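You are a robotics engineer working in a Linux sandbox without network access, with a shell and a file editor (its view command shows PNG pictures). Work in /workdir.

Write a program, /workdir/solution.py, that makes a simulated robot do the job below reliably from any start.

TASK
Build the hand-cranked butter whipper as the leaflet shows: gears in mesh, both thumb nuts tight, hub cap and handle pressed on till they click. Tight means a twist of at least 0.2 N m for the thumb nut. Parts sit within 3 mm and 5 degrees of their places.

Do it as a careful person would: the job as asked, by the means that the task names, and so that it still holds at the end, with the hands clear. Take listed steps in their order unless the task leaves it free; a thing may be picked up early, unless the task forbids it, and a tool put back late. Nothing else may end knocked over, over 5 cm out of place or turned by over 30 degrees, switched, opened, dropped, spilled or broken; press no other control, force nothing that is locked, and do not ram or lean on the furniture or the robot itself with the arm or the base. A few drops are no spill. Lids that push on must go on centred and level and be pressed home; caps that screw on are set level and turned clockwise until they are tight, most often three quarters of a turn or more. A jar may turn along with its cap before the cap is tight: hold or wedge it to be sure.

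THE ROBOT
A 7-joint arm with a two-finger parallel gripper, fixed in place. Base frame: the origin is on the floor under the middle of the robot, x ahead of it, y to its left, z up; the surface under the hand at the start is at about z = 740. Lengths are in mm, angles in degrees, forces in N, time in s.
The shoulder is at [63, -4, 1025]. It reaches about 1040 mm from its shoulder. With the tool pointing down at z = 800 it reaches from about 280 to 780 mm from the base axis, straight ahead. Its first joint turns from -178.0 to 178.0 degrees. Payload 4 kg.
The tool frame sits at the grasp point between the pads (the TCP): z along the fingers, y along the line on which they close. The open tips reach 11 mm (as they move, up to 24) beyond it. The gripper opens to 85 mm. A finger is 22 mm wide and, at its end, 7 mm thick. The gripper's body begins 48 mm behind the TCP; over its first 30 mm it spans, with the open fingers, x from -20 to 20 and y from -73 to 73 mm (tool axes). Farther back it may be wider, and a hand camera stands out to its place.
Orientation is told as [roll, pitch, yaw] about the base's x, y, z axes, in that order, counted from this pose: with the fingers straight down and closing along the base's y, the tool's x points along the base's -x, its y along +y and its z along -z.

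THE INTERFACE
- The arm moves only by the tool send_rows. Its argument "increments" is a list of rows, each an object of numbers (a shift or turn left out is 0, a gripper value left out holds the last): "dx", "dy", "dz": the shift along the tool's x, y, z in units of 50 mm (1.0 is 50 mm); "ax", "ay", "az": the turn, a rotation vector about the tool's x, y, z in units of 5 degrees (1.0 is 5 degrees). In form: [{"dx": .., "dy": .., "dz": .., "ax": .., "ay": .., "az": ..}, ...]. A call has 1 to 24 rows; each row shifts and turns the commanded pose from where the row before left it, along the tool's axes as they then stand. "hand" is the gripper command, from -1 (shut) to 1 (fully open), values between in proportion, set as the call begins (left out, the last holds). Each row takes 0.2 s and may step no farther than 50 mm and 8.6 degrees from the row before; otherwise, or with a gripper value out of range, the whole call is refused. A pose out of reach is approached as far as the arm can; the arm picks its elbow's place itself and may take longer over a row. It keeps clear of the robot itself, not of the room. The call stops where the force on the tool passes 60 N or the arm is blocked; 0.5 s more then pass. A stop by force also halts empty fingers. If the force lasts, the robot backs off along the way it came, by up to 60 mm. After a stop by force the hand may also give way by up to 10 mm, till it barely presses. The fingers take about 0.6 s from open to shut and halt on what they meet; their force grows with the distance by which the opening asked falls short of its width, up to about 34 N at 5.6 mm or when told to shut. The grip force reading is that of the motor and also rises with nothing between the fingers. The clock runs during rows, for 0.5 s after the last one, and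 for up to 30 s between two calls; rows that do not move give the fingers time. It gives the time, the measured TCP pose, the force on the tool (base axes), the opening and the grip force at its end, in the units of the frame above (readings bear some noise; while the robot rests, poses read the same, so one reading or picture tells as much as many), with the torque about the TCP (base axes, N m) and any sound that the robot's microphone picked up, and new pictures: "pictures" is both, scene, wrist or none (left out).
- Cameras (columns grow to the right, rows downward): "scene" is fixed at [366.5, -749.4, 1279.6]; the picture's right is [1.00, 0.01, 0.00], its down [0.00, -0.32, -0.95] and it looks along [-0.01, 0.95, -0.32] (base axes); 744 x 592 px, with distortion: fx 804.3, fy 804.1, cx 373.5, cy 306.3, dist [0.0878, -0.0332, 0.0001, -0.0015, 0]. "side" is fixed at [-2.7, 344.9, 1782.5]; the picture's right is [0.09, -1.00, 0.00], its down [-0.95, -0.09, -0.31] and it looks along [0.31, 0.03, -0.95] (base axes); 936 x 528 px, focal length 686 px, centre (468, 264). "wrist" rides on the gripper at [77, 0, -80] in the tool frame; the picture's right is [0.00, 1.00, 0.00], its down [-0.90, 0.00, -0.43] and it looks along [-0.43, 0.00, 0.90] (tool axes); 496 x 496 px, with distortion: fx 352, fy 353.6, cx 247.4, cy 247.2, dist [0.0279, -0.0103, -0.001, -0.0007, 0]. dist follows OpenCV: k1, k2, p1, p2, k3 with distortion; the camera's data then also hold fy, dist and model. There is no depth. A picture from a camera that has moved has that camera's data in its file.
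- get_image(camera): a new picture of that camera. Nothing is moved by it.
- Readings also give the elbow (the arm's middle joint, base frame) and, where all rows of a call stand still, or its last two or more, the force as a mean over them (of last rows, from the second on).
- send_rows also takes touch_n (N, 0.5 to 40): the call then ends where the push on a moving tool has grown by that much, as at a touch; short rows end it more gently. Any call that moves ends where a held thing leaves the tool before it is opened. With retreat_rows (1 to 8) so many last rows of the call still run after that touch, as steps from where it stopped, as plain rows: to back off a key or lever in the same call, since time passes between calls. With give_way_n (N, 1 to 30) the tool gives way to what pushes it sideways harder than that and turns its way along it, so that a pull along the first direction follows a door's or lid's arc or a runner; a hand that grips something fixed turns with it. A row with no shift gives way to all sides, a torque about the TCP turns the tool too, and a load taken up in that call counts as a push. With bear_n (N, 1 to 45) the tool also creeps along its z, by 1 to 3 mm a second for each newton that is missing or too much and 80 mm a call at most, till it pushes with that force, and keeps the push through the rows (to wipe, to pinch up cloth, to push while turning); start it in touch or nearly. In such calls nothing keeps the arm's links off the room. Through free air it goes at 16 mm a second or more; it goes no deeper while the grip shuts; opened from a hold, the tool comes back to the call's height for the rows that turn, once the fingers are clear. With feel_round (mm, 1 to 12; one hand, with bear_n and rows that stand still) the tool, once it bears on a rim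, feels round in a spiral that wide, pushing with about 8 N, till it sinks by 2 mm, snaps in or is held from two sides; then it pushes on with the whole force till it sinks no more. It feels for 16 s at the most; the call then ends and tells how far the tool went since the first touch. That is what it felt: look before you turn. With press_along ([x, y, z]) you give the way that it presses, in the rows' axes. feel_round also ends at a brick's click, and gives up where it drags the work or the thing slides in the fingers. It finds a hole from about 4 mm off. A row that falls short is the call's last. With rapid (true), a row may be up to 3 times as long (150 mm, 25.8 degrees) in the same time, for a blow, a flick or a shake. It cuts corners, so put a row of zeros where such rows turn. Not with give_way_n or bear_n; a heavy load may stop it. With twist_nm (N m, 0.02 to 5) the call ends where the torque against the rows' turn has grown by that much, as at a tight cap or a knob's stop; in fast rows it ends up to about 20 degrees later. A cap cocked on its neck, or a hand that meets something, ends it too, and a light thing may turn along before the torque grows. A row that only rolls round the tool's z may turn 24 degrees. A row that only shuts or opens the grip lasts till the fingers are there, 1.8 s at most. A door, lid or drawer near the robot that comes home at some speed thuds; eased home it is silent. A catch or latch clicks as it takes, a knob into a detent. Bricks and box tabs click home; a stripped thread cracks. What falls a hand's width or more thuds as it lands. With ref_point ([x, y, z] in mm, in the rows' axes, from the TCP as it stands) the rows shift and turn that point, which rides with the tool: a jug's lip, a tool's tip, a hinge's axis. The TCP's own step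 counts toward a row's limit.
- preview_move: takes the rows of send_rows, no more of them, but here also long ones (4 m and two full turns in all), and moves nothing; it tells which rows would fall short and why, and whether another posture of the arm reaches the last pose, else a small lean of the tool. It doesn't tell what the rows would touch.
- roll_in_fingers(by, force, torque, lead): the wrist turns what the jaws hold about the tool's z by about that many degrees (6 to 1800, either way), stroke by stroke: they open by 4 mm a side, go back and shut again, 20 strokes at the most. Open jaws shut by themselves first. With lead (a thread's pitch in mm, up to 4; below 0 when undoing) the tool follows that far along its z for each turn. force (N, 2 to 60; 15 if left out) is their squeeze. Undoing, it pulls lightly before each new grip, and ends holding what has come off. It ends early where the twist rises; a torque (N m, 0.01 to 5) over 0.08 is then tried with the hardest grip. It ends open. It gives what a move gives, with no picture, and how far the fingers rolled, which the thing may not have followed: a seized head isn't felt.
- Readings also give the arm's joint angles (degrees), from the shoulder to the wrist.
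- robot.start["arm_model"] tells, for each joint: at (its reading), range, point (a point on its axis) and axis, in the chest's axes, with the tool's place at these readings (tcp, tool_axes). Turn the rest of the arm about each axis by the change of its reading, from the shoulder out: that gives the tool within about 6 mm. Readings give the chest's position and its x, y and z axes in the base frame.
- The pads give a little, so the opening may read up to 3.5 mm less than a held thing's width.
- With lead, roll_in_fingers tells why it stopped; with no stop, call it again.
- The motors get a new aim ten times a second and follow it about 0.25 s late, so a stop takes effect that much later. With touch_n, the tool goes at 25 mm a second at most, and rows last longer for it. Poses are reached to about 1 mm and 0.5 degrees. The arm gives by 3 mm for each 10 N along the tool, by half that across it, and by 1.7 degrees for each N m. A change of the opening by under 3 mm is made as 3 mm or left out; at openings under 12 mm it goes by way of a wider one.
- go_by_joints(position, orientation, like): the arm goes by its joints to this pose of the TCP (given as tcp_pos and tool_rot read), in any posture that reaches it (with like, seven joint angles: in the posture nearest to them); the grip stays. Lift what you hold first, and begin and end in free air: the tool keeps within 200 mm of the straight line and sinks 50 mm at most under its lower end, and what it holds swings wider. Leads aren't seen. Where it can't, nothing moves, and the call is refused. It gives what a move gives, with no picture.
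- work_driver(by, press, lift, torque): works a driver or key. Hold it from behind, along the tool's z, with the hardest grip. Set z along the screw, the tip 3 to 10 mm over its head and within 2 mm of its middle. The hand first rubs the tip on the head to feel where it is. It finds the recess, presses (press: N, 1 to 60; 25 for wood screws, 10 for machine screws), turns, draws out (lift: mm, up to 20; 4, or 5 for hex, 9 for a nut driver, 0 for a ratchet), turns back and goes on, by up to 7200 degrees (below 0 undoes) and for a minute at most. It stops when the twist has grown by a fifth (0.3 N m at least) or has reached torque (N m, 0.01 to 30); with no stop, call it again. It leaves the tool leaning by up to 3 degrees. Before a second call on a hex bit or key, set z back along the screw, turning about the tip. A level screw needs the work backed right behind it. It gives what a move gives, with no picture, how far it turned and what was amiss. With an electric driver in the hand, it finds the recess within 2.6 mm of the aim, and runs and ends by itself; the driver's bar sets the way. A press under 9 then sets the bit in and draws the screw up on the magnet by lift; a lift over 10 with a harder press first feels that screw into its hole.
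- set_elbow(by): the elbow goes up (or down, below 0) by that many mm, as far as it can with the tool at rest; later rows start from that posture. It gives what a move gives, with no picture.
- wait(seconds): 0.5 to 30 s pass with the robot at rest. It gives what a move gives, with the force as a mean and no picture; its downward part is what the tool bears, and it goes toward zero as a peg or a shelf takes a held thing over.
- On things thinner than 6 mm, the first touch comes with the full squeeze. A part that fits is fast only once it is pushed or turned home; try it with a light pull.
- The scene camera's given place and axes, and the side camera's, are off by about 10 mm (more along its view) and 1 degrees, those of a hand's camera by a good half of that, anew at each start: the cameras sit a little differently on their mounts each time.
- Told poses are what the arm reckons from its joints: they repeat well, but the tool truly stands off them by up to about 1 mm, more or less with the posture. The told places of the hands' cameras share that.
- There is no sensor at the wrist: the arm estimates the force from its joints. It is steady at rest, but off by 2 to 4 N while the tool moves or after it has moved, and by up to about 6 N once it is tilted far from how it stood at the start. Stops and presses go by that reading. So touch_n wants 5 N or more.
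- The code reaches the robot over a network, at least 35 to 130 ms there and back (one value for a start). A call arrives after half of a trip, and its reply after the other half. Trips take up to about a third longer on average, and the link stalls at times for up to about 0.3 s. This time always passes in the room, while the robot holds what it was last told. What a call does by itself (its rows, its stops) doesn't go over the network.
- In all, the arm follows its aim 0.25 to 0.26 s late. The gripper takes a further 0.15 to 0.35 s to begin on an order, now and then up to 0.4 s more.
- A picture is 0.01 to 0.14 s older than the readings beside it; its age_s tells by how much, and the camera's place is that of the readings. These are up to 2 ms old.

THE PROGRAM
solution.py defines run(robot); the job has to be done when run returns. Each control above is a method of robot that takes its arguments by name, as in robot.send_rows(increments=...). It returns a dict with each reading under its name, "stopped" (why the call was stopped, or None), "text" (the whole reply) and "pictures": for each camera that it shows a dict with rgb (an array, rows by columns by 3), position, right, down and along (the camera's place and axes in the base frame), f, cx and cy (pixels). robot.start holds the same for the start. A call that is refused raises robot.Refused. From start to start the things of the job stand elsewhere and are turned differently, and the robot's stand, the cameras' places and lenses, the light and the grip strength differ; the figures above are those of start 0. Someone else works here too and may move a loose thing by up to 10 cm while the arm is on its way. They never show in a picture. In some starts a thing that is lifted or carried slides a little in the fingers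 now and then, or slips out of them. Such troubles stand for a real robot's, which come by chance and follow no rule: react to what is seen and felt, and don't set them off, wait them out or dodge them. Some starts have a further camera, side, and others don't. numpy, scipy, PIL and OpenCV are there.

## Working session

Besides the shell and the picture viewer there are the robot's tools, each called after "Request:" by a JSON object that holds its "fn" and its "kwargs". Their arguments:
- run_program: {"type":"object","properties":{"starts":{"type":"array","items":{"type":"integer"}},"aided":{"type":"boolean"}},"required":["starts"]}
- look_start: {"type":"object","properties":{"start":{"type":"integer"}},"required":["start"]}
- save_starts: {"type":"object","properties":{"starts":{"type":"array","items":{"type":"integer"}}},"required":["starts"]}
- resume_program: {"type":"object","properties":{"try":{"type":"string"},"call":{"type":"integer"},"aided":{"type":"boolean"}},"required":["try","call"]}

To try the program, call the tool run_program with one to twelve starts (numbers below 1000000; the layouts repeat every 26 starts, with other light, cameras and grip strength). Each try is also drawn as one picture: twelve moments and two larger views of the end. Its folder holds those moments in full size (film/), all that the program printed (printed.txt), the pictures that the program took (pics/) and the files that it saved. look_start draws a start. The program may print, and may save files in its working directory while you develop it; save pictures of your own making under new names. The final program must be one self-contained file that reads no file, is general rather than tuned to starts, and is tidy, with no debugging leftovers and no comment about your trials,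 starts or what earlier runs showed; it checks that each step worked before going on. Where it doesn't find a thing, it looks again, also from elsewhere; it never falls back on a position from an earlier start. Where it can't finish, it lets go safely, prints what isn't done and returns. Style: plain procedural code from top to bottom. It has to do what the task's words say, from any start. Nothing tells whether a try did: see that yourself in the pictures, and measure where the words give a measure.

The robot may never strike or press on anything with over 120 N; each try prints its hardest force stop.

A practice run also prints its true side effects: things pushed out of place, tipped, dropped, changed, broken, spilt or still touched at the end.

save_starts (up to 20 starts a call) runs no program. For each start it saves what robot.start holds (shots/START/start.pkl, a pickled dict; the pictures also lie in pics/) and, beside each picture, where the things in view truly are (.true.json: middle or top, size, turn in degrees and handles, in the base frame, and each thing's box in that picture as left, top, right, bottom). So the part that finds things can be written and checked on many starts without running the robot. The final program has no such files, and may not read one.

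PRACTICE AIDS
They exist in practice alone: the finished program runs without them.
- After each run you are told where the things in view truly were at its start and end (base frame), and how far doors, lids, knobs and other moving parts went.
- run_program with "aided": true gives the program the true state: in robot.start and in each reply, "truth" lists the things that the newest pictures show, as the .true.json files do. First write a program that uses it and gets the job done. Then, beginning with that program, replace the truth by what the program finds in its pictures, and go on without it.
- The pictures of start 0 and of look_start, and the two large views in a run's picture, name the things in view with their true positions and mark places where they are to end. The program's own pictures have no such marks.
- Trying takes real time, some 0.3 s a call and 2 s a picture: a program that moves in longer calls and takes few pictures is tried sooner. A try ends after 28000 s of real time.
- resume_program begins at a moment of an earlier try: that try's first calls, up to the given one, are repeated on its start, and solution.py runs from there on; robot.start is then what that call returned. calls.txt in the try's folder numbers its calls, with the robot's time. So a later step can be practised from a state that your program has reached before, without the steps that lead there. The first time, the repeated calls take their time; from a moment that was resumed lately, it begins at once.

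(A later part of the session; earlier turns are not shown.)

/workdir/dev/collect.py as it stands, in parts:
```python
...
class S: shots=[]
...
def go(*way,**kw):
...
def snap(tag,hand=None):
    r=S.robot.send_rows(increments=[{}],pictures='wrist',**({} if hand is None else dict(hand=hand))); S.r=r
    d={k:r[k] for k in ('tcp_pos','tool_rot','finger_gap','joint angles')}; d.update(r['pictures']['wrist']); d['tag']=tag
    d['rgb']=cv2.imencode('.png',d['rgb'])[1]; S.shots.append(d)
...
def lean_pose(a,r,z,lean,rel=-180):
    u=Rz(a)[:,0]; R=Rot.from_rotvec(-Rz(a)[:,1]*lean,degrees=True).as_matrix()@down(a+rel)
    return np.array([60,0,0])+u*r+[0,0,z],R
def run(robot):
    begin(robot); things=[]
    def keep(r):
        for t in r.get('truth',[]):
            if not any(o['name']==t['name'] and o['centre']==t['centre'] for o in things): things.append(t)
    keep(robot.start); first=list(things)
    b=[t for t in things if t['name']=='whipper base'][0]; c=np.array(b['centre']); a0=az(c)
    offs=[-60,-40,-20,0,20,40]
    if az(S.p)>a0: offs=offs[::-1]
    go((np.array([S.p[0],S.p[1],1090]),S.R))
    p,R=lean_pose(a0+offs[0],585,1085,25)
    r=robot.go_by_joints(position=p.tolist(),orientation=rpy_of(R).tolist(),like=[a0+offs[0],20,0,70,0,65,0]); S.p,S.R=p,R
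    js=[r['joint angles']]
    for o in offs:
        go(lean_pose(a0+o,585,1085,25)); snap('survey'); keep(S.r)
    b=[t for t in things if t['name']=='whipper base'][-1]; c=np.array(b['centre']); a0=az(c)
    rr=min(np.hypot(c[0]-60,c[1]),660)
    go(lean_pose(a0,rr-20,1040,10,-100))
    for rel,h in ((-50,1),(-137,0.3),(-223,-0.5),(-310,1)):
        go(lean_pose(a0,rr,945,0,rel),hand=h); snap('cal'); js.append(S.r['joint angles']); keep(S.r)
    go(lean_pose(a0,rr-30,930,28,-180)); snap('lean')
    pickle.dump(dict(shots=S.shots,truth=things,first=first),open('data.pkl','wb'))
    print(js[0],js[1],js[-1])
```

Request:
{"fn": "run_program", "kwargs": {"starts": [26,27,28,29,30,31,32,33,34,36,37,39], "aided": true}}

```text
start 26: the program ran to its end; ended at 45 s after 25 calls; force stops 0; side effects: none; picture: runs/009_start26/film.png
truly, at the start (base frame, mm): whipper base middle [305.0, 546.0, 807.0], turned -129.0 degrees; whipper bowl middle [53.0, 608.0, 775.0], turned 44.0 degrees; geared lid middle [148.0, 766.0, 772.0], turned 36.0 degrees; bridge bar middle [603.0, 305.0, 755.0], turned 43.0 degrees; wire beater middle [233.0, 653.0, 780.0], turned 28.0 degrees; brass pinion middle [408.0, 498.0, 745.0], turned -136.0 degrees; blue double gear middle [287.0, 360.0, 751.0], turned 127.0 degrees; red crank gear middle [383.0, 277.0, 767.0], turned -106.0 degrees; crank arm middle [273.0, 722.0, 753.0], turned -48.0 degrees; black spacer sleeve middle [472.0, 201.0, 753.0], turned 69.0 degrees; black spacer sleeve middle [475.0, 267.0, 753.0], turned 85.0 degrees; thumb nut middle [424.0, 217.0, 746.0], turned 47.0 degrees; thumb nut middle [479.0, 398.0, 746.0], turned 141.0 degrees; black hub cap middle [517.0, 360.0, 746.0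], turned 102.0 degrees; wooden crank handle middle [504.0, 481.0, 753.0], turned 101.0 degrees; whipper leaflet middle [529.0, 703.0, 873.0], turned -45.0 degrees
truly, at the end (base frame, mm): whipper base middle [305.0, 546.0, 807.0], turned -129.0 degrees; whipper bowl middle [53.0, 608.0, 775.0], turned 44.0 degrees; geared lid middle [148.0, 766.0, 772.0], turned 36.0 degrees; bridge bar middle [603.0, 305.0, 755.0], turned 43.0 degrees; wire beater middle [233.0, 653.0, 780.0], turned 28.0 degrees; brass pinion middle [408.0, 498.0, 745.0], turned -136.0 degrees; blue double gear middle [287.0, 360.0, 751.0], turned 127.0 degrees; red crank gear middle [383.0, 277.0, 767.0], turned -106.0 degrees; crank arm middle [273.0, 722.0, 753.0], turned -48.0 degrees; black spacer sleeve middle [472.0, 201.0, 753.0], turned 69.0 degrees; black spacer sleeve middle [475.0, 267.0, 753.0], turned 85.0 degrees; thumb nut middle [424.0, 217.0, 746.0], turned 47.0 degrees; thumb nut middle [479.0, 398.0, 746.0], turned 141.0 degrees; black hub cap middle [517.0, 360.0, 746.0], turned 102.0 degrees; wooden crank handle middle [504.0, 481.0, 753.0], turned 101.0 degrees; whipper leaflet middle [529.0, 703.0, 873.0], turned -45.0 degrees
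[-0.5, 20.4, -9.1, 79.7, 4.9, 55.0, -3.4] [45.6, 53.1, -52.6, 58.2, 39.9, 84.4, 107.5] [67.4, 43.8, 3.7, 59.7, -2.8, 76.3, -128.1]

start 27: the program crashed; ended at 2 s after 2 calls; force stops 0; side effects: none; picture: runs/009_start27/film.png
truly, at the start (base frame, mm): whipper base middle [291.0, 526.0, 807.0], turned -137.0 degrees; whipper bowl middle [87.0, 518.0, 775.0], turned 116.0 degrees; geared lid middle [59.0, 755.0, 772.0], turned 48.0 degrees; bridge bar middle [534.0, 327.0, 755.0], turned 44.0 degrees; wire beater middle [166.0, 683.0, 780.0], turned 135.0 degrees; brass pinion middle [215.0, 323.0, 745.0], turned 16.0 degrees; blue double gear middle [457.0, 220.0, 751.0], turned 61.0 degrees; red crank gear middle [422.0, 442.0, 767.0], turned 141.0 degrees; crank arm middle [169.0, 424.0, 753.0], turned 179.0 degrees; black spacer sleeve middle [222.0, 591.0, 753.0], turned 133.0 degrees; black spacer sleeve middle [611.0, 319.0, 753.0], turned -111.0 degrees; thumb nut middle [340.0, 331.0, 746.0], turned 7.0 degrees; thumb nut middle [312.0, 198.0, 746.0], turned 153.0 degrees; black hub cap middle [462.0, 330.0, 746.0], turned 43.0 degrees; wooden crank handle middle [266.0, 289.0, 753.0], turned -77.0 degrees
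truly, at the end (base frame, mm): whipper base middle [291.0, 526.0, 807.0], turned -137.0 degrees; whipper bowl middle [87.0, 518.0, 775.0], turned 116.0 degrees; geared lid middle [59.0, 755.0, 772.0], turned 48.0 degrees; bridge bar middle [534.0, 327.0, 755.0], turned 44.0 degrees; wire beater middle [166.0, 683.0, 780.0], turned 135.0 degrees; brass pinion middle [215.0, 323.0, 745.0], turned 16.0 degrees; blue double gear middle [457.0, 220.0, 751.0], turned 61.0 degrees; red crank gear middle [422.0, 442.0, 767.0], turned 141.0 degrees; crank arm middle [169.0, 424.0, 753.0], turned 179.0 degrees; black spacer sleeve middle [222.0, 591.0, 753.0], turned 133.0 degrees; black spacer sleeve middle [611.0, 319.0, 753.0], turned -111.0 degrees; thumb nut middle [340.0, 331.0, 746.0], turned 7.0 degrees; thumb nut middle [312.0, 198.0, 746.0], turned 153.0 degrees; black hub cap middle [462.0, 330.0, 746.0], turned 43.0 degrees; wooden crank handle middle [266.0, 289.0, 753.0], turned -77.0 degrees
Traceback (most recent call last):
  File "solution.py", line 67, in run
    r=robot.go_by_joints(position=p.tolist(),orientation=rpy_of(R).tolist(),like=[a0+offs[0],20,0,70,0,65,0]); S.p,S.R=p,R
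Refused: it found no way there; nothing moved

start 28: the program ran to its end; ended at 45 s after 25 calls; force stops 0; side effects: none; picture: runs/009_start28/film.png
truly, at the start (base frame, mm): whipper base middle [408.0, 432.0, 807.0], turned -42.0 degrees; whipper bowl middle [245.0, 530.0, 775.0], turned -120.0 degrees; geared lid middle [207.0, 682.0, 772.0], turned 38.0 degrees; bridge bar middle [735.0, 300.0, 755.0], turned 62.0 degrees; wire beater middle [339.0, 628.0, 780.0], turned -92.0 degrees; brass pinion middle [629.0, 169.0, 745.0], turned -83.0 degrees; blue double gear middle [447.0, 570.0, 751.0], turned 86.0 degrees; red crank gear middle [496.0, 236.0, 767.0], turned 144.0 degrees; crank arm middle [263.0, 368.0, 753.0], turned -5.0 degrees; black spacer sleeve middle [694.0, 132.0, 753.0], turned 30.0 degrees; black spacer sleeve middle [474.0, 503.0, 753.0], turned 36.0 degrees; thumb nut middle [538.0, 122.0, 746.0], turned -140.0 degrees; thumb nut middle [584.0, 313.0, 746.0], turned -173.0 degrees; black hub cap middle [593.0, 212.0, 746.0], turned 160.0 degrees; wooden crank handle middle [374.0, 292.0, 753.0], turned 156.0 degrees; copper onion dome middle [647.0, 46.0, 780.0], turned -45.0 degrees
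truly, at the end (base frame, mm): whipper base middle [408.0, 432.0, 807.0], turned -42.0 degrees; whipper bowl middle [245.0, 530.0, 775.0], turned -120.0 degrees; geared lid middle [207.0, 682.0, 772.0], turned 38.0 degrees; bridge bar middle [735.0, 300.0, 755.0], turned 62.0 degrees; wire beater middle [339.0, 628.0, 780.0], turned -92.0 degrees; brass pinion middle [629.0, 169.0, 745.0], turned -83.0 degrees; blue double gear middle [447.0, 570.0, 751.0], turned 86.0 degrees; red crank gear middle [496.0, 236.0, 767.0], turned 144.0 degrees; crank arm middle [263.0, 368.0, 753.0], turned -5.0 degrees; black spacer sleeve middle [694.0, 132.0, 753.0], turned 30.0 degrees; black spacer sleeve middle [474.0, 503.0, 753.0], turned 36.0 degrees; thumb nut middle [538.0, 122.0, 746.0], turned -140.0 degrees; thumb nut middle [584.0, 313.0, 746.0], turned -173.0 degrees; black hub cap middle [593.0, 212.0, 746.0], turned 160.0 degrees; wooden crank handle middle [374.0, 292.0, 753.0], turned 156.0 degrees; whipper leaflet middle [602.0, 638.0, 873.0], turned -45.0 degrees
[-10.1, 20.2, -1.6, 79.7, 0.6, 55.2, -0.3] [28.8, 45.7, -46.5, 70.1, 32.2, 77.0, 107.9] [59.6, 38.1, 16.3, 71.7, -10.8, 71.7, -122.0]

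start 29: the program ran to its end; ended at 45 s after 25 calls; force stops 0; side effects: none; picture: runs/009_start29/film.png
truly, at the start (base frame, mm): whipper base middle [355.0, 511.0, 807.0], turned -16.0 degrees; whipper bowl middle [40.0, 557.0, 775.0], turned 144.0 degrees; geared lid middle [115.0, 728.0, 772.0], turned 46.0 degrees; bridge bar middle [559.0, 290.0, 755.0], turned 45.0 degrees; wire beater middle [229.0, 651.0, 780.0], turned 106.0 degrees; brass pinion middle [327.0, 320.0, 745.0], turned 134.0 degrees; blue double gear middle [163.0, 364.0, 751.0], turned -69.0 degrees; red crank gear middle [277.0, 377.0, 767.0], turned -124.0 degrees; crank arm middle [209.0, 444.0, 753.0], turned -4.0 degrees; black spacer sleeve middle [394.0, 318.0, 753.0], turned -99.0 degrees; black spacer sleeve middle [357.0, 267.0, 753.0], turned -52.0 degrees; thumb nut middle [496.0, 365.0, 746.0], turned 26.0 degrees; thumb nut middle [460.0, 224.0, 746.0], turned -82.0 degrees; black hub cap middle [448.0, 400.0, 746.0], turned 1.0 degrees; wooden crank handle middle [562.0, 198.0, 753.0], turned 78.0 degrees; bar rest middle [559.0, 290.0, 746.0], turned -45.0 degrees
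truly, at the end (base frame, mm): whipper base middle [355.0, 511.0, 807.0], turned -16.0 degrees; whipper bowl middle [40.0, 557.0, 775.0], turned 144.0 degrees; geared lid middle [115.0, 728.0, 772.0], turned 46.0 degrees; bridge bar middle [559.0, 290.0, 755.0], turned 45.0 degrees; wire beater middle [229.0, 651.0, 780.0], turned 106.0 degrees; brass pinion middle [327.0, 320.0, 745.0], turned 134.0 degrees; blue double gear middle [163.0, 364.0, 751.0], turned -69.0 degrees; red crank gear middle [277.0, 377.0, 767.0], turned -124.0 degrees; crank arm middle [209.0, 444.0, 753.0], turned -4.0 degrees; black spacer sleeve middle [394.0, 318.0, 753.0], turned -99.0 degrees; black spacer sleeve middle [357.0, 267.0, 753.0], turned -52.0 degrees; thumb nut middle [496.0, 365.0, 746.0], turned 26.0 degrees; thumb nut middle [460.0, 224.0, 746.0], turned -82.0 degrees; black hub cap middle [448.0, 400.0, 746.0], turned 1.0 degrees; wooden crank handle middle [562.0, 198.0, 753.0], turned 78.0 degrees; whipper leaflet middle [496.0, 684.0, 873.0], turned -46.0 degrees
[-5.4, 20.3, -7.5, 79.8, 3.5, 54.9, -2.5] [38.8, 51.8, -51.9, 60.9, 38.5, 82.8, 107.3] [62.3, 42.9, 5.3, 61.4, -4.0, 76.0, -127.4]

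start 30: the program crashed; ended at 1 s after 2 calls; force stops 0; side effects: none; picture: runs/009_start30/film.png
truly, at the start (base frame, mm): whipper base middle [336.0, 609.0, 807.0], turned 118.0 degrees; whipper bowl middle [131.0, 633.0, 775.0], turned -45.0 degrees; geared lid middle [40.0, 749.0, 760.0], turned 16.0 degrees; bridge bar middle [594.0, 396.0, 755.0], turned 45.0 degrees; wire beater middle [284.0, 804.0, 780.0], turned -60.0 degrees; brass pinion middle [354.0, 297.0, 745.0], turned 39.0 degrees; blue double gear middle [308.0, 456.0, 751.0], turned -132.0 degrees; red crank gear middle [586.0, 517.0, 767.0], turned 29.0 degrees; crank arm middle [190.0, 706.0, 753.0], turned 5.0 degrees; black spacer sleeve middle [178.0, 563.0, 753.0], turned 32.0 degrees; black spacer sleeve middle [523.0, 609.0, 753.0], turned 4.0 degrees; thumb nut middle [482.0, 501.0, 746.0], turned 33.0 degrees; thumb nut middle [482.0, 152.0, 746.0], turned -70.0 degrees; black hub cap middle [404.0, 340.0, 746.0], turned -156.0 degrees; wooden crank handle middle [524.0, 461.0, 753.0], turned -153.0 degrees; lid rest middle [138.0, 810.0, 746.0], turned -45.0 degrees
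truly, at the end (base frame, mm): whipper base middle [336.0, 609.0, 807.0], turned 118.0 degrees; whipper bowl middle [131.0, 633.0, 775.0], turned -45.0 degrees; geared lid middle [40.0, 749.0, 760.0], turned 16.0 degrees; bridge bar middle [594.0, 396.0, 755.0], turned 45.0 degrees; wire beater middle [284.0, 804.0, 780.0], turned -60.0 degrees; brass pinion middle [354.0, 297.0, 745.0], turned 39.0 degrees; blue double gear middle [308.0, 456.0, 751.0], turned -132.0 degrees; red crank gear middle [586.0, 517.0, 767.0], turned 29.0 degrees; crank arm middle [190.0, 706.0, 753.0], turned 5.0 degrees; black spacer sleeve middle [178.0, 563.0, 753.0], turned 32.0 degrees; black spacer sleeve middle [523.0, 609.0, 753.0], turned 4.0 degrees; thumb nut middle [482.0, 501.0, 746.0], turned 33.0 degrees; thumb nut middle [482.0, 152.0, 746.0], turned -70.0 degrees; black hub cap middle [404.0, 340.0, 746.0], turned -156.0 degrees; wooden crank handle middle [524.0, 461.0, 753.0], turned -153.0 degrees
Traceback (most recent call last):
  File "solution.py", line 67, in run
    r=robot.go_by_joints(position=p.tolist(),orientation=rpy_of(R).tolist(),like=[a0+offs[0],20,0,70,0,65,0]); S.p,S.R=p,R
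Refused: it found no way there; nothing moved

start 31: the program crashed; ended at 2 s after 2 calls; force stops 0; side effects: none; picture: runs/009_start31/film.png
truly, at the start (base frame, mm): whipper base middle [368.0, 584.0, 807.0], turned -48.0 degrees; whipper bowl middle [121.0, 626.0, 775.0], turned -47.0 degrees; geared lid middle [140.0, 837.0, 772.0], turned 39.0 degrees; bridge bar middle [579.0, 331.0, 755.0], turned 62.0 degrees; wire beater middle [210.0, 577.0, 780.0], turned 137.0 degrees; brass pinion middle [471.0, 413.0, 745.0], turned 158.0 degrees; blue double gear middle [148.0, 472.0, 751.0], turned -6.0 degrees; red crank gear middle [330.0, 459.0, 767.0], turned -43.0 degrees; crank arm middle [228.0, 748.0, 753.0], turned 86.0 degrees; black spacer sleeve middle [193.0, 379.0, 753.0], turned -52.0 degrees; black spacer sleeve middle [425.0, 386.0, 753.0], turned -23.0 degrees; thumb nut middle [249.0, 413.0, 746.0], turned -125.0 degrees; thumb nut middle [477.0, 329.0, 746.0], turned 108.0 degrees; black hub cap middle [258.0, 339.0, 746.0], turned 142.0 degrees; wooden crank handle middle [405.0, 273.0, 753.0], turned 27.0 degrees
truly, at the end (base frame, mm): whipper base middle [368.0, 584.0, 807.0], turned -48.0 degrees; whipper bowl middle [121.0, 626.0, 775.0], turned -47.0 degrees; geared lid middle [140.0, 837.0, 772.0], turned 39.0 degrees; bridge bar middle [579.0, 331.0, 755.0], turned 62.0 degrees; wire beater middle [210.0, 577.0, 780.0], turned 137.0 degrees; brass pinion middle [471.0, 413.0, 745.0], turned 158.0 degrees; blue double gear middle [148.0, 472.0, 751.0], turned -6.0 degrees; red crank gear middle [330.0, 459.0, 767.0], turned -43.0 degrees; crank arm middle [228.0, 748.0, 753.0], turned 86.0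 degrees; black spacer sleeve middle [193.0, 379.0, 753.0], turned -52.0 degrees; black spacer sleeve middle [425.0, 386.0, 753.0], turned -23.0 degrees; thumb nut middle [249.0, 413.0, 746.0], turned -125.0 degrees; thumb nut middle [477.0, 329.0, 746.0], turned 108.0 degrees; black hub cap middle [258.0, 339.0, 746.0], turned 142.0 degrees; wooden crank handle middle [405.0, 273.0, 753.0], turned 27.0 degrees
Traceback (most recent call last):
  File "solution.py", line 67, in run
    r=robot.go_by_joints(position=p.tolist(),orientation=rpy_of(R).tolist(),like=[a0+offs[0],20,0,70,0,65,0]); S.p,S.R=p,R
Refused: it found no way there; nothing moved

start 32: the program ran to its end; ended at 44 s after 25 calls; force stops 0; side effects: none; picture: runs/009_start32/film.png
truly, at the start (base frame, mm): whipper base middle [318.0, 522.0, 807.0], turned -47.0 degrees; whipper bowl middle [42.0, 609.0, 775.0], turned -38.0 degrees; geared lid middle [195.0, 733.0, 772.0], turned 7.0 degrees; bridge bar middle [655.0, 368.0, 755.0], turned 57.0 degrees; wire beater middle [353.0, 669.0, 780.0], turned -119.0 degrees; brass pinion middle [542.0, 247.0, 745.0], turned -44.0 degrees; blue double gear middle [441.0, 397.0, 751.0], turned -41.0 degrees; red crank gear middle [484.0, 523.0, 767.0], turned 15.0 degrees; crank arm middle [418.0, 164.0, 753.0], turned 174.0 degrees; black spacer sleeve middle [139.0, 504.0, 753.0], turned -96.0 degrees; black spacer sleeve middle [532.0, 466.0, 753.0], turned -122.0 degrees; thumb nut middle [394.0, 354.0, 746.0], turned 52.0 degrees; thumb nut middle [488.0, 276.0, 746.0], turned 19.0 degrees; black hub cap middle [586.0, 263.0, 746.0], turned -24.0 degrees; wooden crank handle middle [537.0, 366.0, 753.0], turned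 20.0 degrees; copper onion dome middle [576.0, 117.0, 780.0], turned -45.0 degrees
truly, at the end (base frame, mm): whipper base middle [318.0, 522.0, 807.0], turned -47.0 degrees; whipper bowl middle [42.0, 609.0, 775.0], turned -38.0 degrees; geared lid middle [195.0, 733.0, 772.0], turned 7.0 degrees; bridge bar middle [655.0, 368.0, 755.0], turned 57.0 degrees; wire beater middle [353.0, 669.0, 780.0], turned -119.0 degrees; brass pinion middle [542.0, 247.0, 745.0], turned -44.0 degrees; blue double gear middle [441.0, 397.0, 751.0], turned -41.0 degrees; red crank gear middle [484.0, 523.0, 767.0], turned 15.0 degrees; crank arm middle [418.0, 164.0, 753.0], turned 174.0 degrees; black spacer sleeve middle [139.0, 504.0, 753.0], turned -96.0 degrees; black spacer sleeve middle [532.0, 466.0, 753.0], turned -122.0 degrees; thumb nut middle [394.0, 354.0, 746.0], turned 52.0 degrees; thumb nut middle [488.0, 276.0, 746.0], turned 19.0 degrees; black hub cap middle [586.0, 263.0, 746.0], turned -24.0 degrees; wooden crank handle middle [537.0, 366.0, 753.0], turned 20.0 degrees; lid rest middle [195.0, 733.0, 746.0], turned -83.0 degrees
[0.6, 20.2, -4.1, 79.8, 1.5, 55.0, -0.9] [42.2, 50.6, -51.0, 62.7, 37.3, 81.9, 107.1] [67.8, 41.4, 8.6, 64.5, -5.9, 74.3, -126.2]

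start 33: the program crashed; ended at 1 s after 2 calls; force stops 0; side effects: none; picture: runs/009_start33/film.png
truly, at the start (base frame, mm): whipper base middle [277.0, 501.0, 807.0], turned -97.0 degrees; whipper bowl middle [118.0, 594.0, 775.0], turned 121.0 degrees; geared lid middle [47.0, 752.0, 772.0], turned 45.0 degrees; bridge bar middle [586.0, 383.0, 755.0], turned 47.0 degrees; wire beater middle [217.0, 717.0, 780.0], turned 178.0 degrees; brass pinion middle [311.0, 660.0, 745.0], turned 122.0 degrees; blue double gear middle [410.0, 406.0, 751.0], turned -111.0 degrees; red crank gear middle [332.0, 336.0, 767.0], turned -100.0 degrees; crank arm middle [10.0, 521.0, 753.0], turned -76.0 degrees; black spacer sleeve middle [353.0, 244.0, 753.0], turned -43.0 degrees; black spacer sleeve middle [353.0, 636.0, 753.0], turned 117.0 degrees; thumb nut middle [671.0, 355.0, 746.0], turned 86.0 degrees; thumb nut middle [448.0, 182.0, 746.0], turned -30.0 degrees; black hub cap middle [444.0, 287.0, 746.0], turned 13.0 degrees; wooden crank handle middle [472.0, 478.0, 753.0], turned 19.0 degrees; lid rest middle [35.0, 721.0, 746.0], turned -70.0 degrees
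truly, at the end (base frame, mm): whipper base middle [277.0, 501.0, 807.0], turned -97.0 degrees; whipper bowl middle [118.0, 594.0, 775.0], turned 121.0 degrees; geared lid middle [47.0, 752.0, 772.0], turned 45.0 degrees; bridge bar middle [586.0, 383.0, 755.0], turned 47.0 degrees; wire beater middle [217.0, 717.0, 780.0], turned 178.0 degrees; brass pinion middle [311.0, 660.0, 745.0], turned 122.0 degrees; blue double gear middle [410.0, 406.0, 751.0], turned -111.0 degrees; red crank gear middle [332.0, 336.0, 767.0], turned -100.0 degrees; crank arm middle [10.0, 521.0, 753.0], turned -76.0 degrees; black spacer sleeve middle [353.0, 244.0, 753.0], turned -43.0 degrees; black spacer sleeve middle [353.0, 636.0, 753.0], turned 117.0 degrees; thumb nut middle [671.0, 355.0, 746.0], turned 86.0 degrees; thumb nut middle [448.0, 182.0, 746.0], turned -30.0 degrees; black hub cap middle [444.0, 287.0, 746.0], turned 13.0 degrees; wooden crank handle middle [472.0, 478.0, 753.0], turned 19.0 degrees; lid rest middle [35.0, 721.0, 746.0], turned -70.0 degrees
Traceback (most recent call last):
  File "solution.py", line 67, in run
    r=robot.go_by_joints(position=p.tolist(),orientation=rpy_of(R).tolist(),like=[a0+offs[0],20,0,70,0,65,0]); S.p,S.R=p,R
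Refused: it found no way there; nothing moved

start 34: the program crashed; ended at 1 s after 2 calls; force stops 0; side effects: none; picture: runs/009_start34/film.png
truly, at the start (base frame, mm): whipper base middle [316.0, 561.0, 807.0], turned -52.0 degrees; whipper bowl middle [104.0, 550.0, 775.0], turned 101.0 degrees; geared lid middle [-2.0, 702.0, 760.0], turned 44.0 degrees; bridge bar middle [559.0, 361.0, 755.0], turned 45.0 degrees; wire beater middle [215.0, 717.0, 780.0], turned 173.0 degrees; brass pinion middle [557.0, 243.0, 745.0], turned 37.0 degrees; blue double gear middle [463.0, 578.0, 751.0], turned -32.0 degrees; red crank gear middle [518.0, 480.0, 767.0], turned 70.0 degrees; crank arm middle [177.0, 454.0, 753.0], turned -50.0 degrees; black spacer sleeve middle [444.0, 451.0, 753.0], turned -163.0 degrees; black spacer sleeve middle [249.0, 468.0, 753.0], turned 91.0 degrees; thumb nut middle [410.0, 417.0, 746.0], turned 168.0 degrees; thumb nut middle [253.0, 402.0, 746.0], turned -56.0 degrees; black hub cap middle [470.0, 190.0, 746.0], turned -26.0 degrees; wooden crank handle middle [373.0, 303.0, 753.0], turned 87.0 degrees; lid rest middle [103.0, 774.0, 746.0], turned -45.0 degrees
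truly, at the end (base frame, mm): whipper base middle [316.0, 561.0, 807.0], turned -52.0 degrees; whipper bowl middle [104.0, 550.0, 775.0], turned 101.0 degrees; geared lid middle [-2.0, 702.0, 760.0], turned 44.0 degrees; bridge bar middle [559.0, 361.0, 755.0], turned 45.0 degrees; wire beater middle [215.0, 717.0, 780.0], turned 173.0 degrees; brass pinion middle [557.0, 243.0, 745.0], turned 37.0 degrees; blue double gear middle [463.0, 578.0, 751.0], turned -32.0 degrees; red crank gear middle [518.0, 480.0, 767.0], turned 70.0 degrees; crank arm middle [177.0, 454.0, 753.0], turned -50.0 degrees; black spacer sleeve middle [444.0, 451.0, 753.0], turned -163.0 degrees; black spacer sleeve middle [249.0, 468.0, 753.0], turned 91.0 degrees; thumb nut middle [410.0, 417.0, 746.0], turned 168.0 degrees; thumb nut middle [253.0, 402.0, 746.0], turned -56.0 degrees; black hub cap middle [470.0, 190.0, 746.0], turned -26.0 degrees; wooden crank handle middle [373.0, 303.0, 753.0], turned 87.0 degrees
Traceback (most recent call last):
  File "solution.py", line 67, in run
    r=robot.go_by_joints(position=p.tolist(),orientation=rpy_of(R).tolist(),like=[a0+offs[0],20,0,70,0,65,0]); S.p,S.R=p,R
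Refused: it found no way there; nothing moved

start 36: the program crashed; ended at 1 s after 2 calls; force stops 0; side effects: none; picture: runs/009_start36/film.png
truly, at the start (base frame, mm): whipper base middle [276.0, 556.0, 807.0], turned 129.0 degrees; whipper bowl middle [76.0, 611.0, 775.0], turned 41.0 degrees; geared lid middle [-35.0, 770.0, 770.0], turned -170.0 degrees; bridge bar middle [354.0, 407.0, 755.0], turned 33.0 degrees; wire beater middle [392.0, 623.0, 780.0], turned 150.0 degrees; brass pinion middle [447.0, 312.0, 745.0], turned 45.0 degrees; blue double gear middle [195.0, 690.0, 751.0], turned -47.0 degrees; red crank gear middle [518.0, 455.0, 767.0], turned -87.0 degrees; crank arm middle [162.0, 480.0, 753.0], turned -80.0 degrees; black spacer sleeve middle [225.0, 416.0, 753.0], turned -52.0 degrees; black spacer sleeve middle [294.0, 680.0, 753.0], turned 134.0 degrees; thumb nut middle [476.0, 377.0, 746.0], turned 31.0 degrees; thumb nut middle [439.0, 232.0, 746.0], turned 126.0 degrees; black hub cap middle [384.0, 281.0, 746.0], turned -17.0 degrees; wooden crank handle middle [538.0, 336.0, 753.0], turned 10.0 degrees; lid rest middle [25.0, 763.0, 746.0], turned -64.0 degrees
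truly, at the end (base frame, mm): whipper base middle [276.0, 556.0, 807.0], turned 129.0 degrees; whipper bowl middle [76.0, 611.0, 775.0], turned 41.0 degrees; geared lid middle [-35.0, 770.0, 770.0], turned -170.0 degrees; bridge bar middle [354.0, 407.0, 755.0], turned 33.0 degrees; wire beater middle [392.0, 623.0, 780.0], turned 150.0 degrees; brass pinion middle [447.0, 312.0, 745.0], turned 45.0 degrees; blue double gear middle [195.0, 690.0, 751.0], turned -47.0 degrees; red crank gear middle [518.0, 455.0, 767.0], turned -87.0 degrees; crank arm middle [162.0, 480.0, 753.0], turned -80.0 degrees; black spacer sleeve middle [225.0, 416.0, 753.0], turned -52.0 degrees; black spacer sleeve middle [294.0, 680.0, 753.0], turned 134.0 degrees; thumb nut middle [476.0, 377.0, 746.0], turned 31.0 degrees; thumb nut middle [439.0, 232.0, 746.0], turned 126.0 degrees; black hub cap middle [384.0, 281.0, 746.0], turned -17.0 degrees; wooden crank handle middle [538.0, 336.0, 753.0], turned 10.0 degrees
Traceback (most recent call last):
  File "solution.py", line 67, in run
    r=robot.go_by_joints(position=p.tolist(),orientation=rpy_of(R).tolist(),like=[a0+offs[0],20,0,70,0,65,0]); S.p,S.R=p,R
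Refused: it found no way there; nothing moved

start 37: the program crashed; ended at 1 s after 2 calls; force stops 0; side effects: none; picture: runs/009_start37/film.png
truly, at the start (base frame, mm): whipper base middle [334.0, 494.0, 807.0], turned -44.0 degrees; whipper bowl middle [54.0, 541.0, 775.0], turned -94.0 degrees; geared lid middle [153.0, 776.0, 772.0], turned 60.0 degrees; bridge bar middle [630.0, 446.0, 755.0], turned 36.0 degrees; wire beater middle [268.0, 646.0, 780.0], turned -68.0 degrees; brass pinion middle [439.0, 248.0, 745.0], turned 75.0 degrees; blue double gear middle [464.0, 537.0, 751.0], turned -59.0 degrees; red crank gear middle [482.0, 373.0, 767.0], turned 99.0 degrees; crank arm middle [179.0, 606.0, 753.0], turned -23.0 degrees; black spacer sleeve middle [258.0, 391.0, 753.0], turned -47.0 degrees; black spacer sleeve middle [270.0, 321.0, 753.0], turned 21.0 degrees; thumb nut middle [307.0, 385.0, 746.0], turned 47.0 degrees; thumb nut middle [574.0, 304.0, 746.0], turned 112.0 degrees; black hub cap middle [399.0, 296.0, 746.0], turned 122.0 degrees; wooden crank handle middle [703.0, 342.0, 753.0], turned 9.0 degrees
truly, at the end (base frame, mm): whipper base middle [334.0, 494.0, 807.0], turned -44.0 degrees; whipper bowl middle [54.0, 541.0, 775.0], turned -94.0 degrees; geared lid middle [153.0, 776.0, 772.0], turned 60.0 degrees; bridge bar middle [630.0, 446.0, 755.0], turned 36.0 degrees; wire beater middle [268.0, 646.0, 780.0], turned -68.0 degrees; brass pinion middle [439.0, 248.0, 745.0], turned 75.0 degrees; blue double gear middle [464.0, 537.0, 751.0], turned -59.0 degrees; red crank gear middle [482.0, 373.0, 767.0], turned 99.0 degrees; crank arm middle [179.0, 606.0, 753.0], turned -23.0 degrees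; black spacer sleeve middle [258.0, 391.0, 753.0], turned -47.0 degrees; black spacer sleeve middle [270.0, 321.0, 753.0], turned 21.0 degrees; thumb nut middle [307.0, 385.0, 746.0], turned 47.0 degrees; thumb nut middle [574.0, 304.0, 746.0], turned 112.0 degrees; black hub cap middle [399.0, 296.0, 746.0], turned 122.0 degrees; wooden crank handle middle [703.0, 342.0, 753.0], turned 9.0 degrees
Traceback (most recent call last):
  File "solution.py", line 67, in run
    r=robot.go_by_joints(position=p.tolist(),orientation=rpy_of(R).tolist(),like=[a0+offs[0],20,0,70,0,65,0]); S.p,S.R=p,R
Refused: it found no way there; nothing moved

start 39: the program ran to its end; ended at 48 s after 25 calls; force stops 0; side effects: none; picture: runs/009_start39/film.png
truly, at the start (base frame, mm): whipper base middle [336.0, 442.0, 807.0], turned -45.0 degrees; whipper bowl middle [150.0, 454.0, 775.0], turned 143.0 degrees; geared lid middle [181.0, 721.0, 772.0], turned -30.0 degrees; bridge bar middle [560.0, 250.0, 755.0], turned 54.0 degrees; wire beater middle [291.0, 606.0, 780.0], turned -56.0 degrees; brass pinion middle [361.0, 285.0, 745.0], turned -73.0 degrees; blue double gear middle [495.0, 459.0, 751.0], turned -88.0 degrees; red crank gear middle [635.0, 183.0, 767.0], turned -39.0 degrees; crank arm middle [101.0, 604.0, 753.0], turned 158.0 degrees; black spacer sleeve middle [265.0, 382.0, 753.0], turned -166.0 degrees; black spacer sleeve middle [315.0, 224.0, 753.0], turned -85.0 degrees; thumb nut middle [383.0, 533.0, 746.0], turned 91.0 degrees; thumb nut middle [564.0, 368.0, 746.0], turned -150.0 degrees; black hub cap middle [738.0, 336.0, 746.0], turned -113.0 degrees; wooden crank handle middle [452.0, 345.0, 753.0], turned -151.0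 degrees
truly, at the end (base frame, mm): whipper base middle [336.0, 442.0, 807.0], turned -45.0 degrees; whipper bowl middle [150.0, 454.0, 775.0], turned 143.0 degrees; geared lid middle [181.0, 721.0, 772.0], turned -30.0 degrees; bridge bar middle [560.0, 250.0, 755.0], turned 54.0 degrees; wire beater middle [291.0, 606.0, 780.0], turned -56.0 degrees; brass pinion middle [361.0, 285.0, 745.0], turned -73.0 degrees; blue double gear middle [495.0, 459.0, 751.0], turned -88.0 degrees; red crank gear middle [635.0, 183.0, 767.0], turned -39.0 degrees; crank arm middle [101.0, 604.0, 753.0], turned 158.0 degrees; black spacer sleeve middle [265.0, 382.0, 753.0], turned -166.0 degrees; black spacer sleeve middle [315.0, 224.0, 753.0], turned -85.0 degrees; thumb nut middle [383.0, 533.0, 746.0], turned 91.0 degrees; thumb nut middle [564.0, 368.0, 746.0], turned -150.0 degrees; black hub cap middle [738.0, 336.0, 746.0], turned -113.0 degrees; wooden crank handle middle [452.0, 345.0, 753.0], turned -151.0 degrees; whipper leaflet middle [503.0, 665.0, 873.0], turned -44.0 degrees
[92.4, 20.5, -8.0, 79.7, 4.1, 55.0, -2.6] [46.4, 35.0, -20.0, 79.0, 12.4, 68.0, 120.3] [82.8, 37.8, 43.9, 80.8, -26.6, 72.0, -108.8]
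```

```bash
cd /workdir; python3 - <<'E'
s=open('dev/collect.py').read()
a=s.index("    r=robot.go_by_joints"); b=s.index("    for o in offs:")
s=s[:a]+"    js=[]\n"+s[b:]
s=s.replace("go(lean_pose(a0+o,585,1085,25)); snap('survey'); keep(S.r)","go(lean_pose(a0+o,585,1085,25)); snap('survey'); keep(S.r); js.append(S.r['joint angles'])").replace("print(js[0],js[1],js[-1])","print(js[0])")
open('dev/collect.py','w').write(s); open('solution.py','w').write(s)
E
```

```text
(no output)
```

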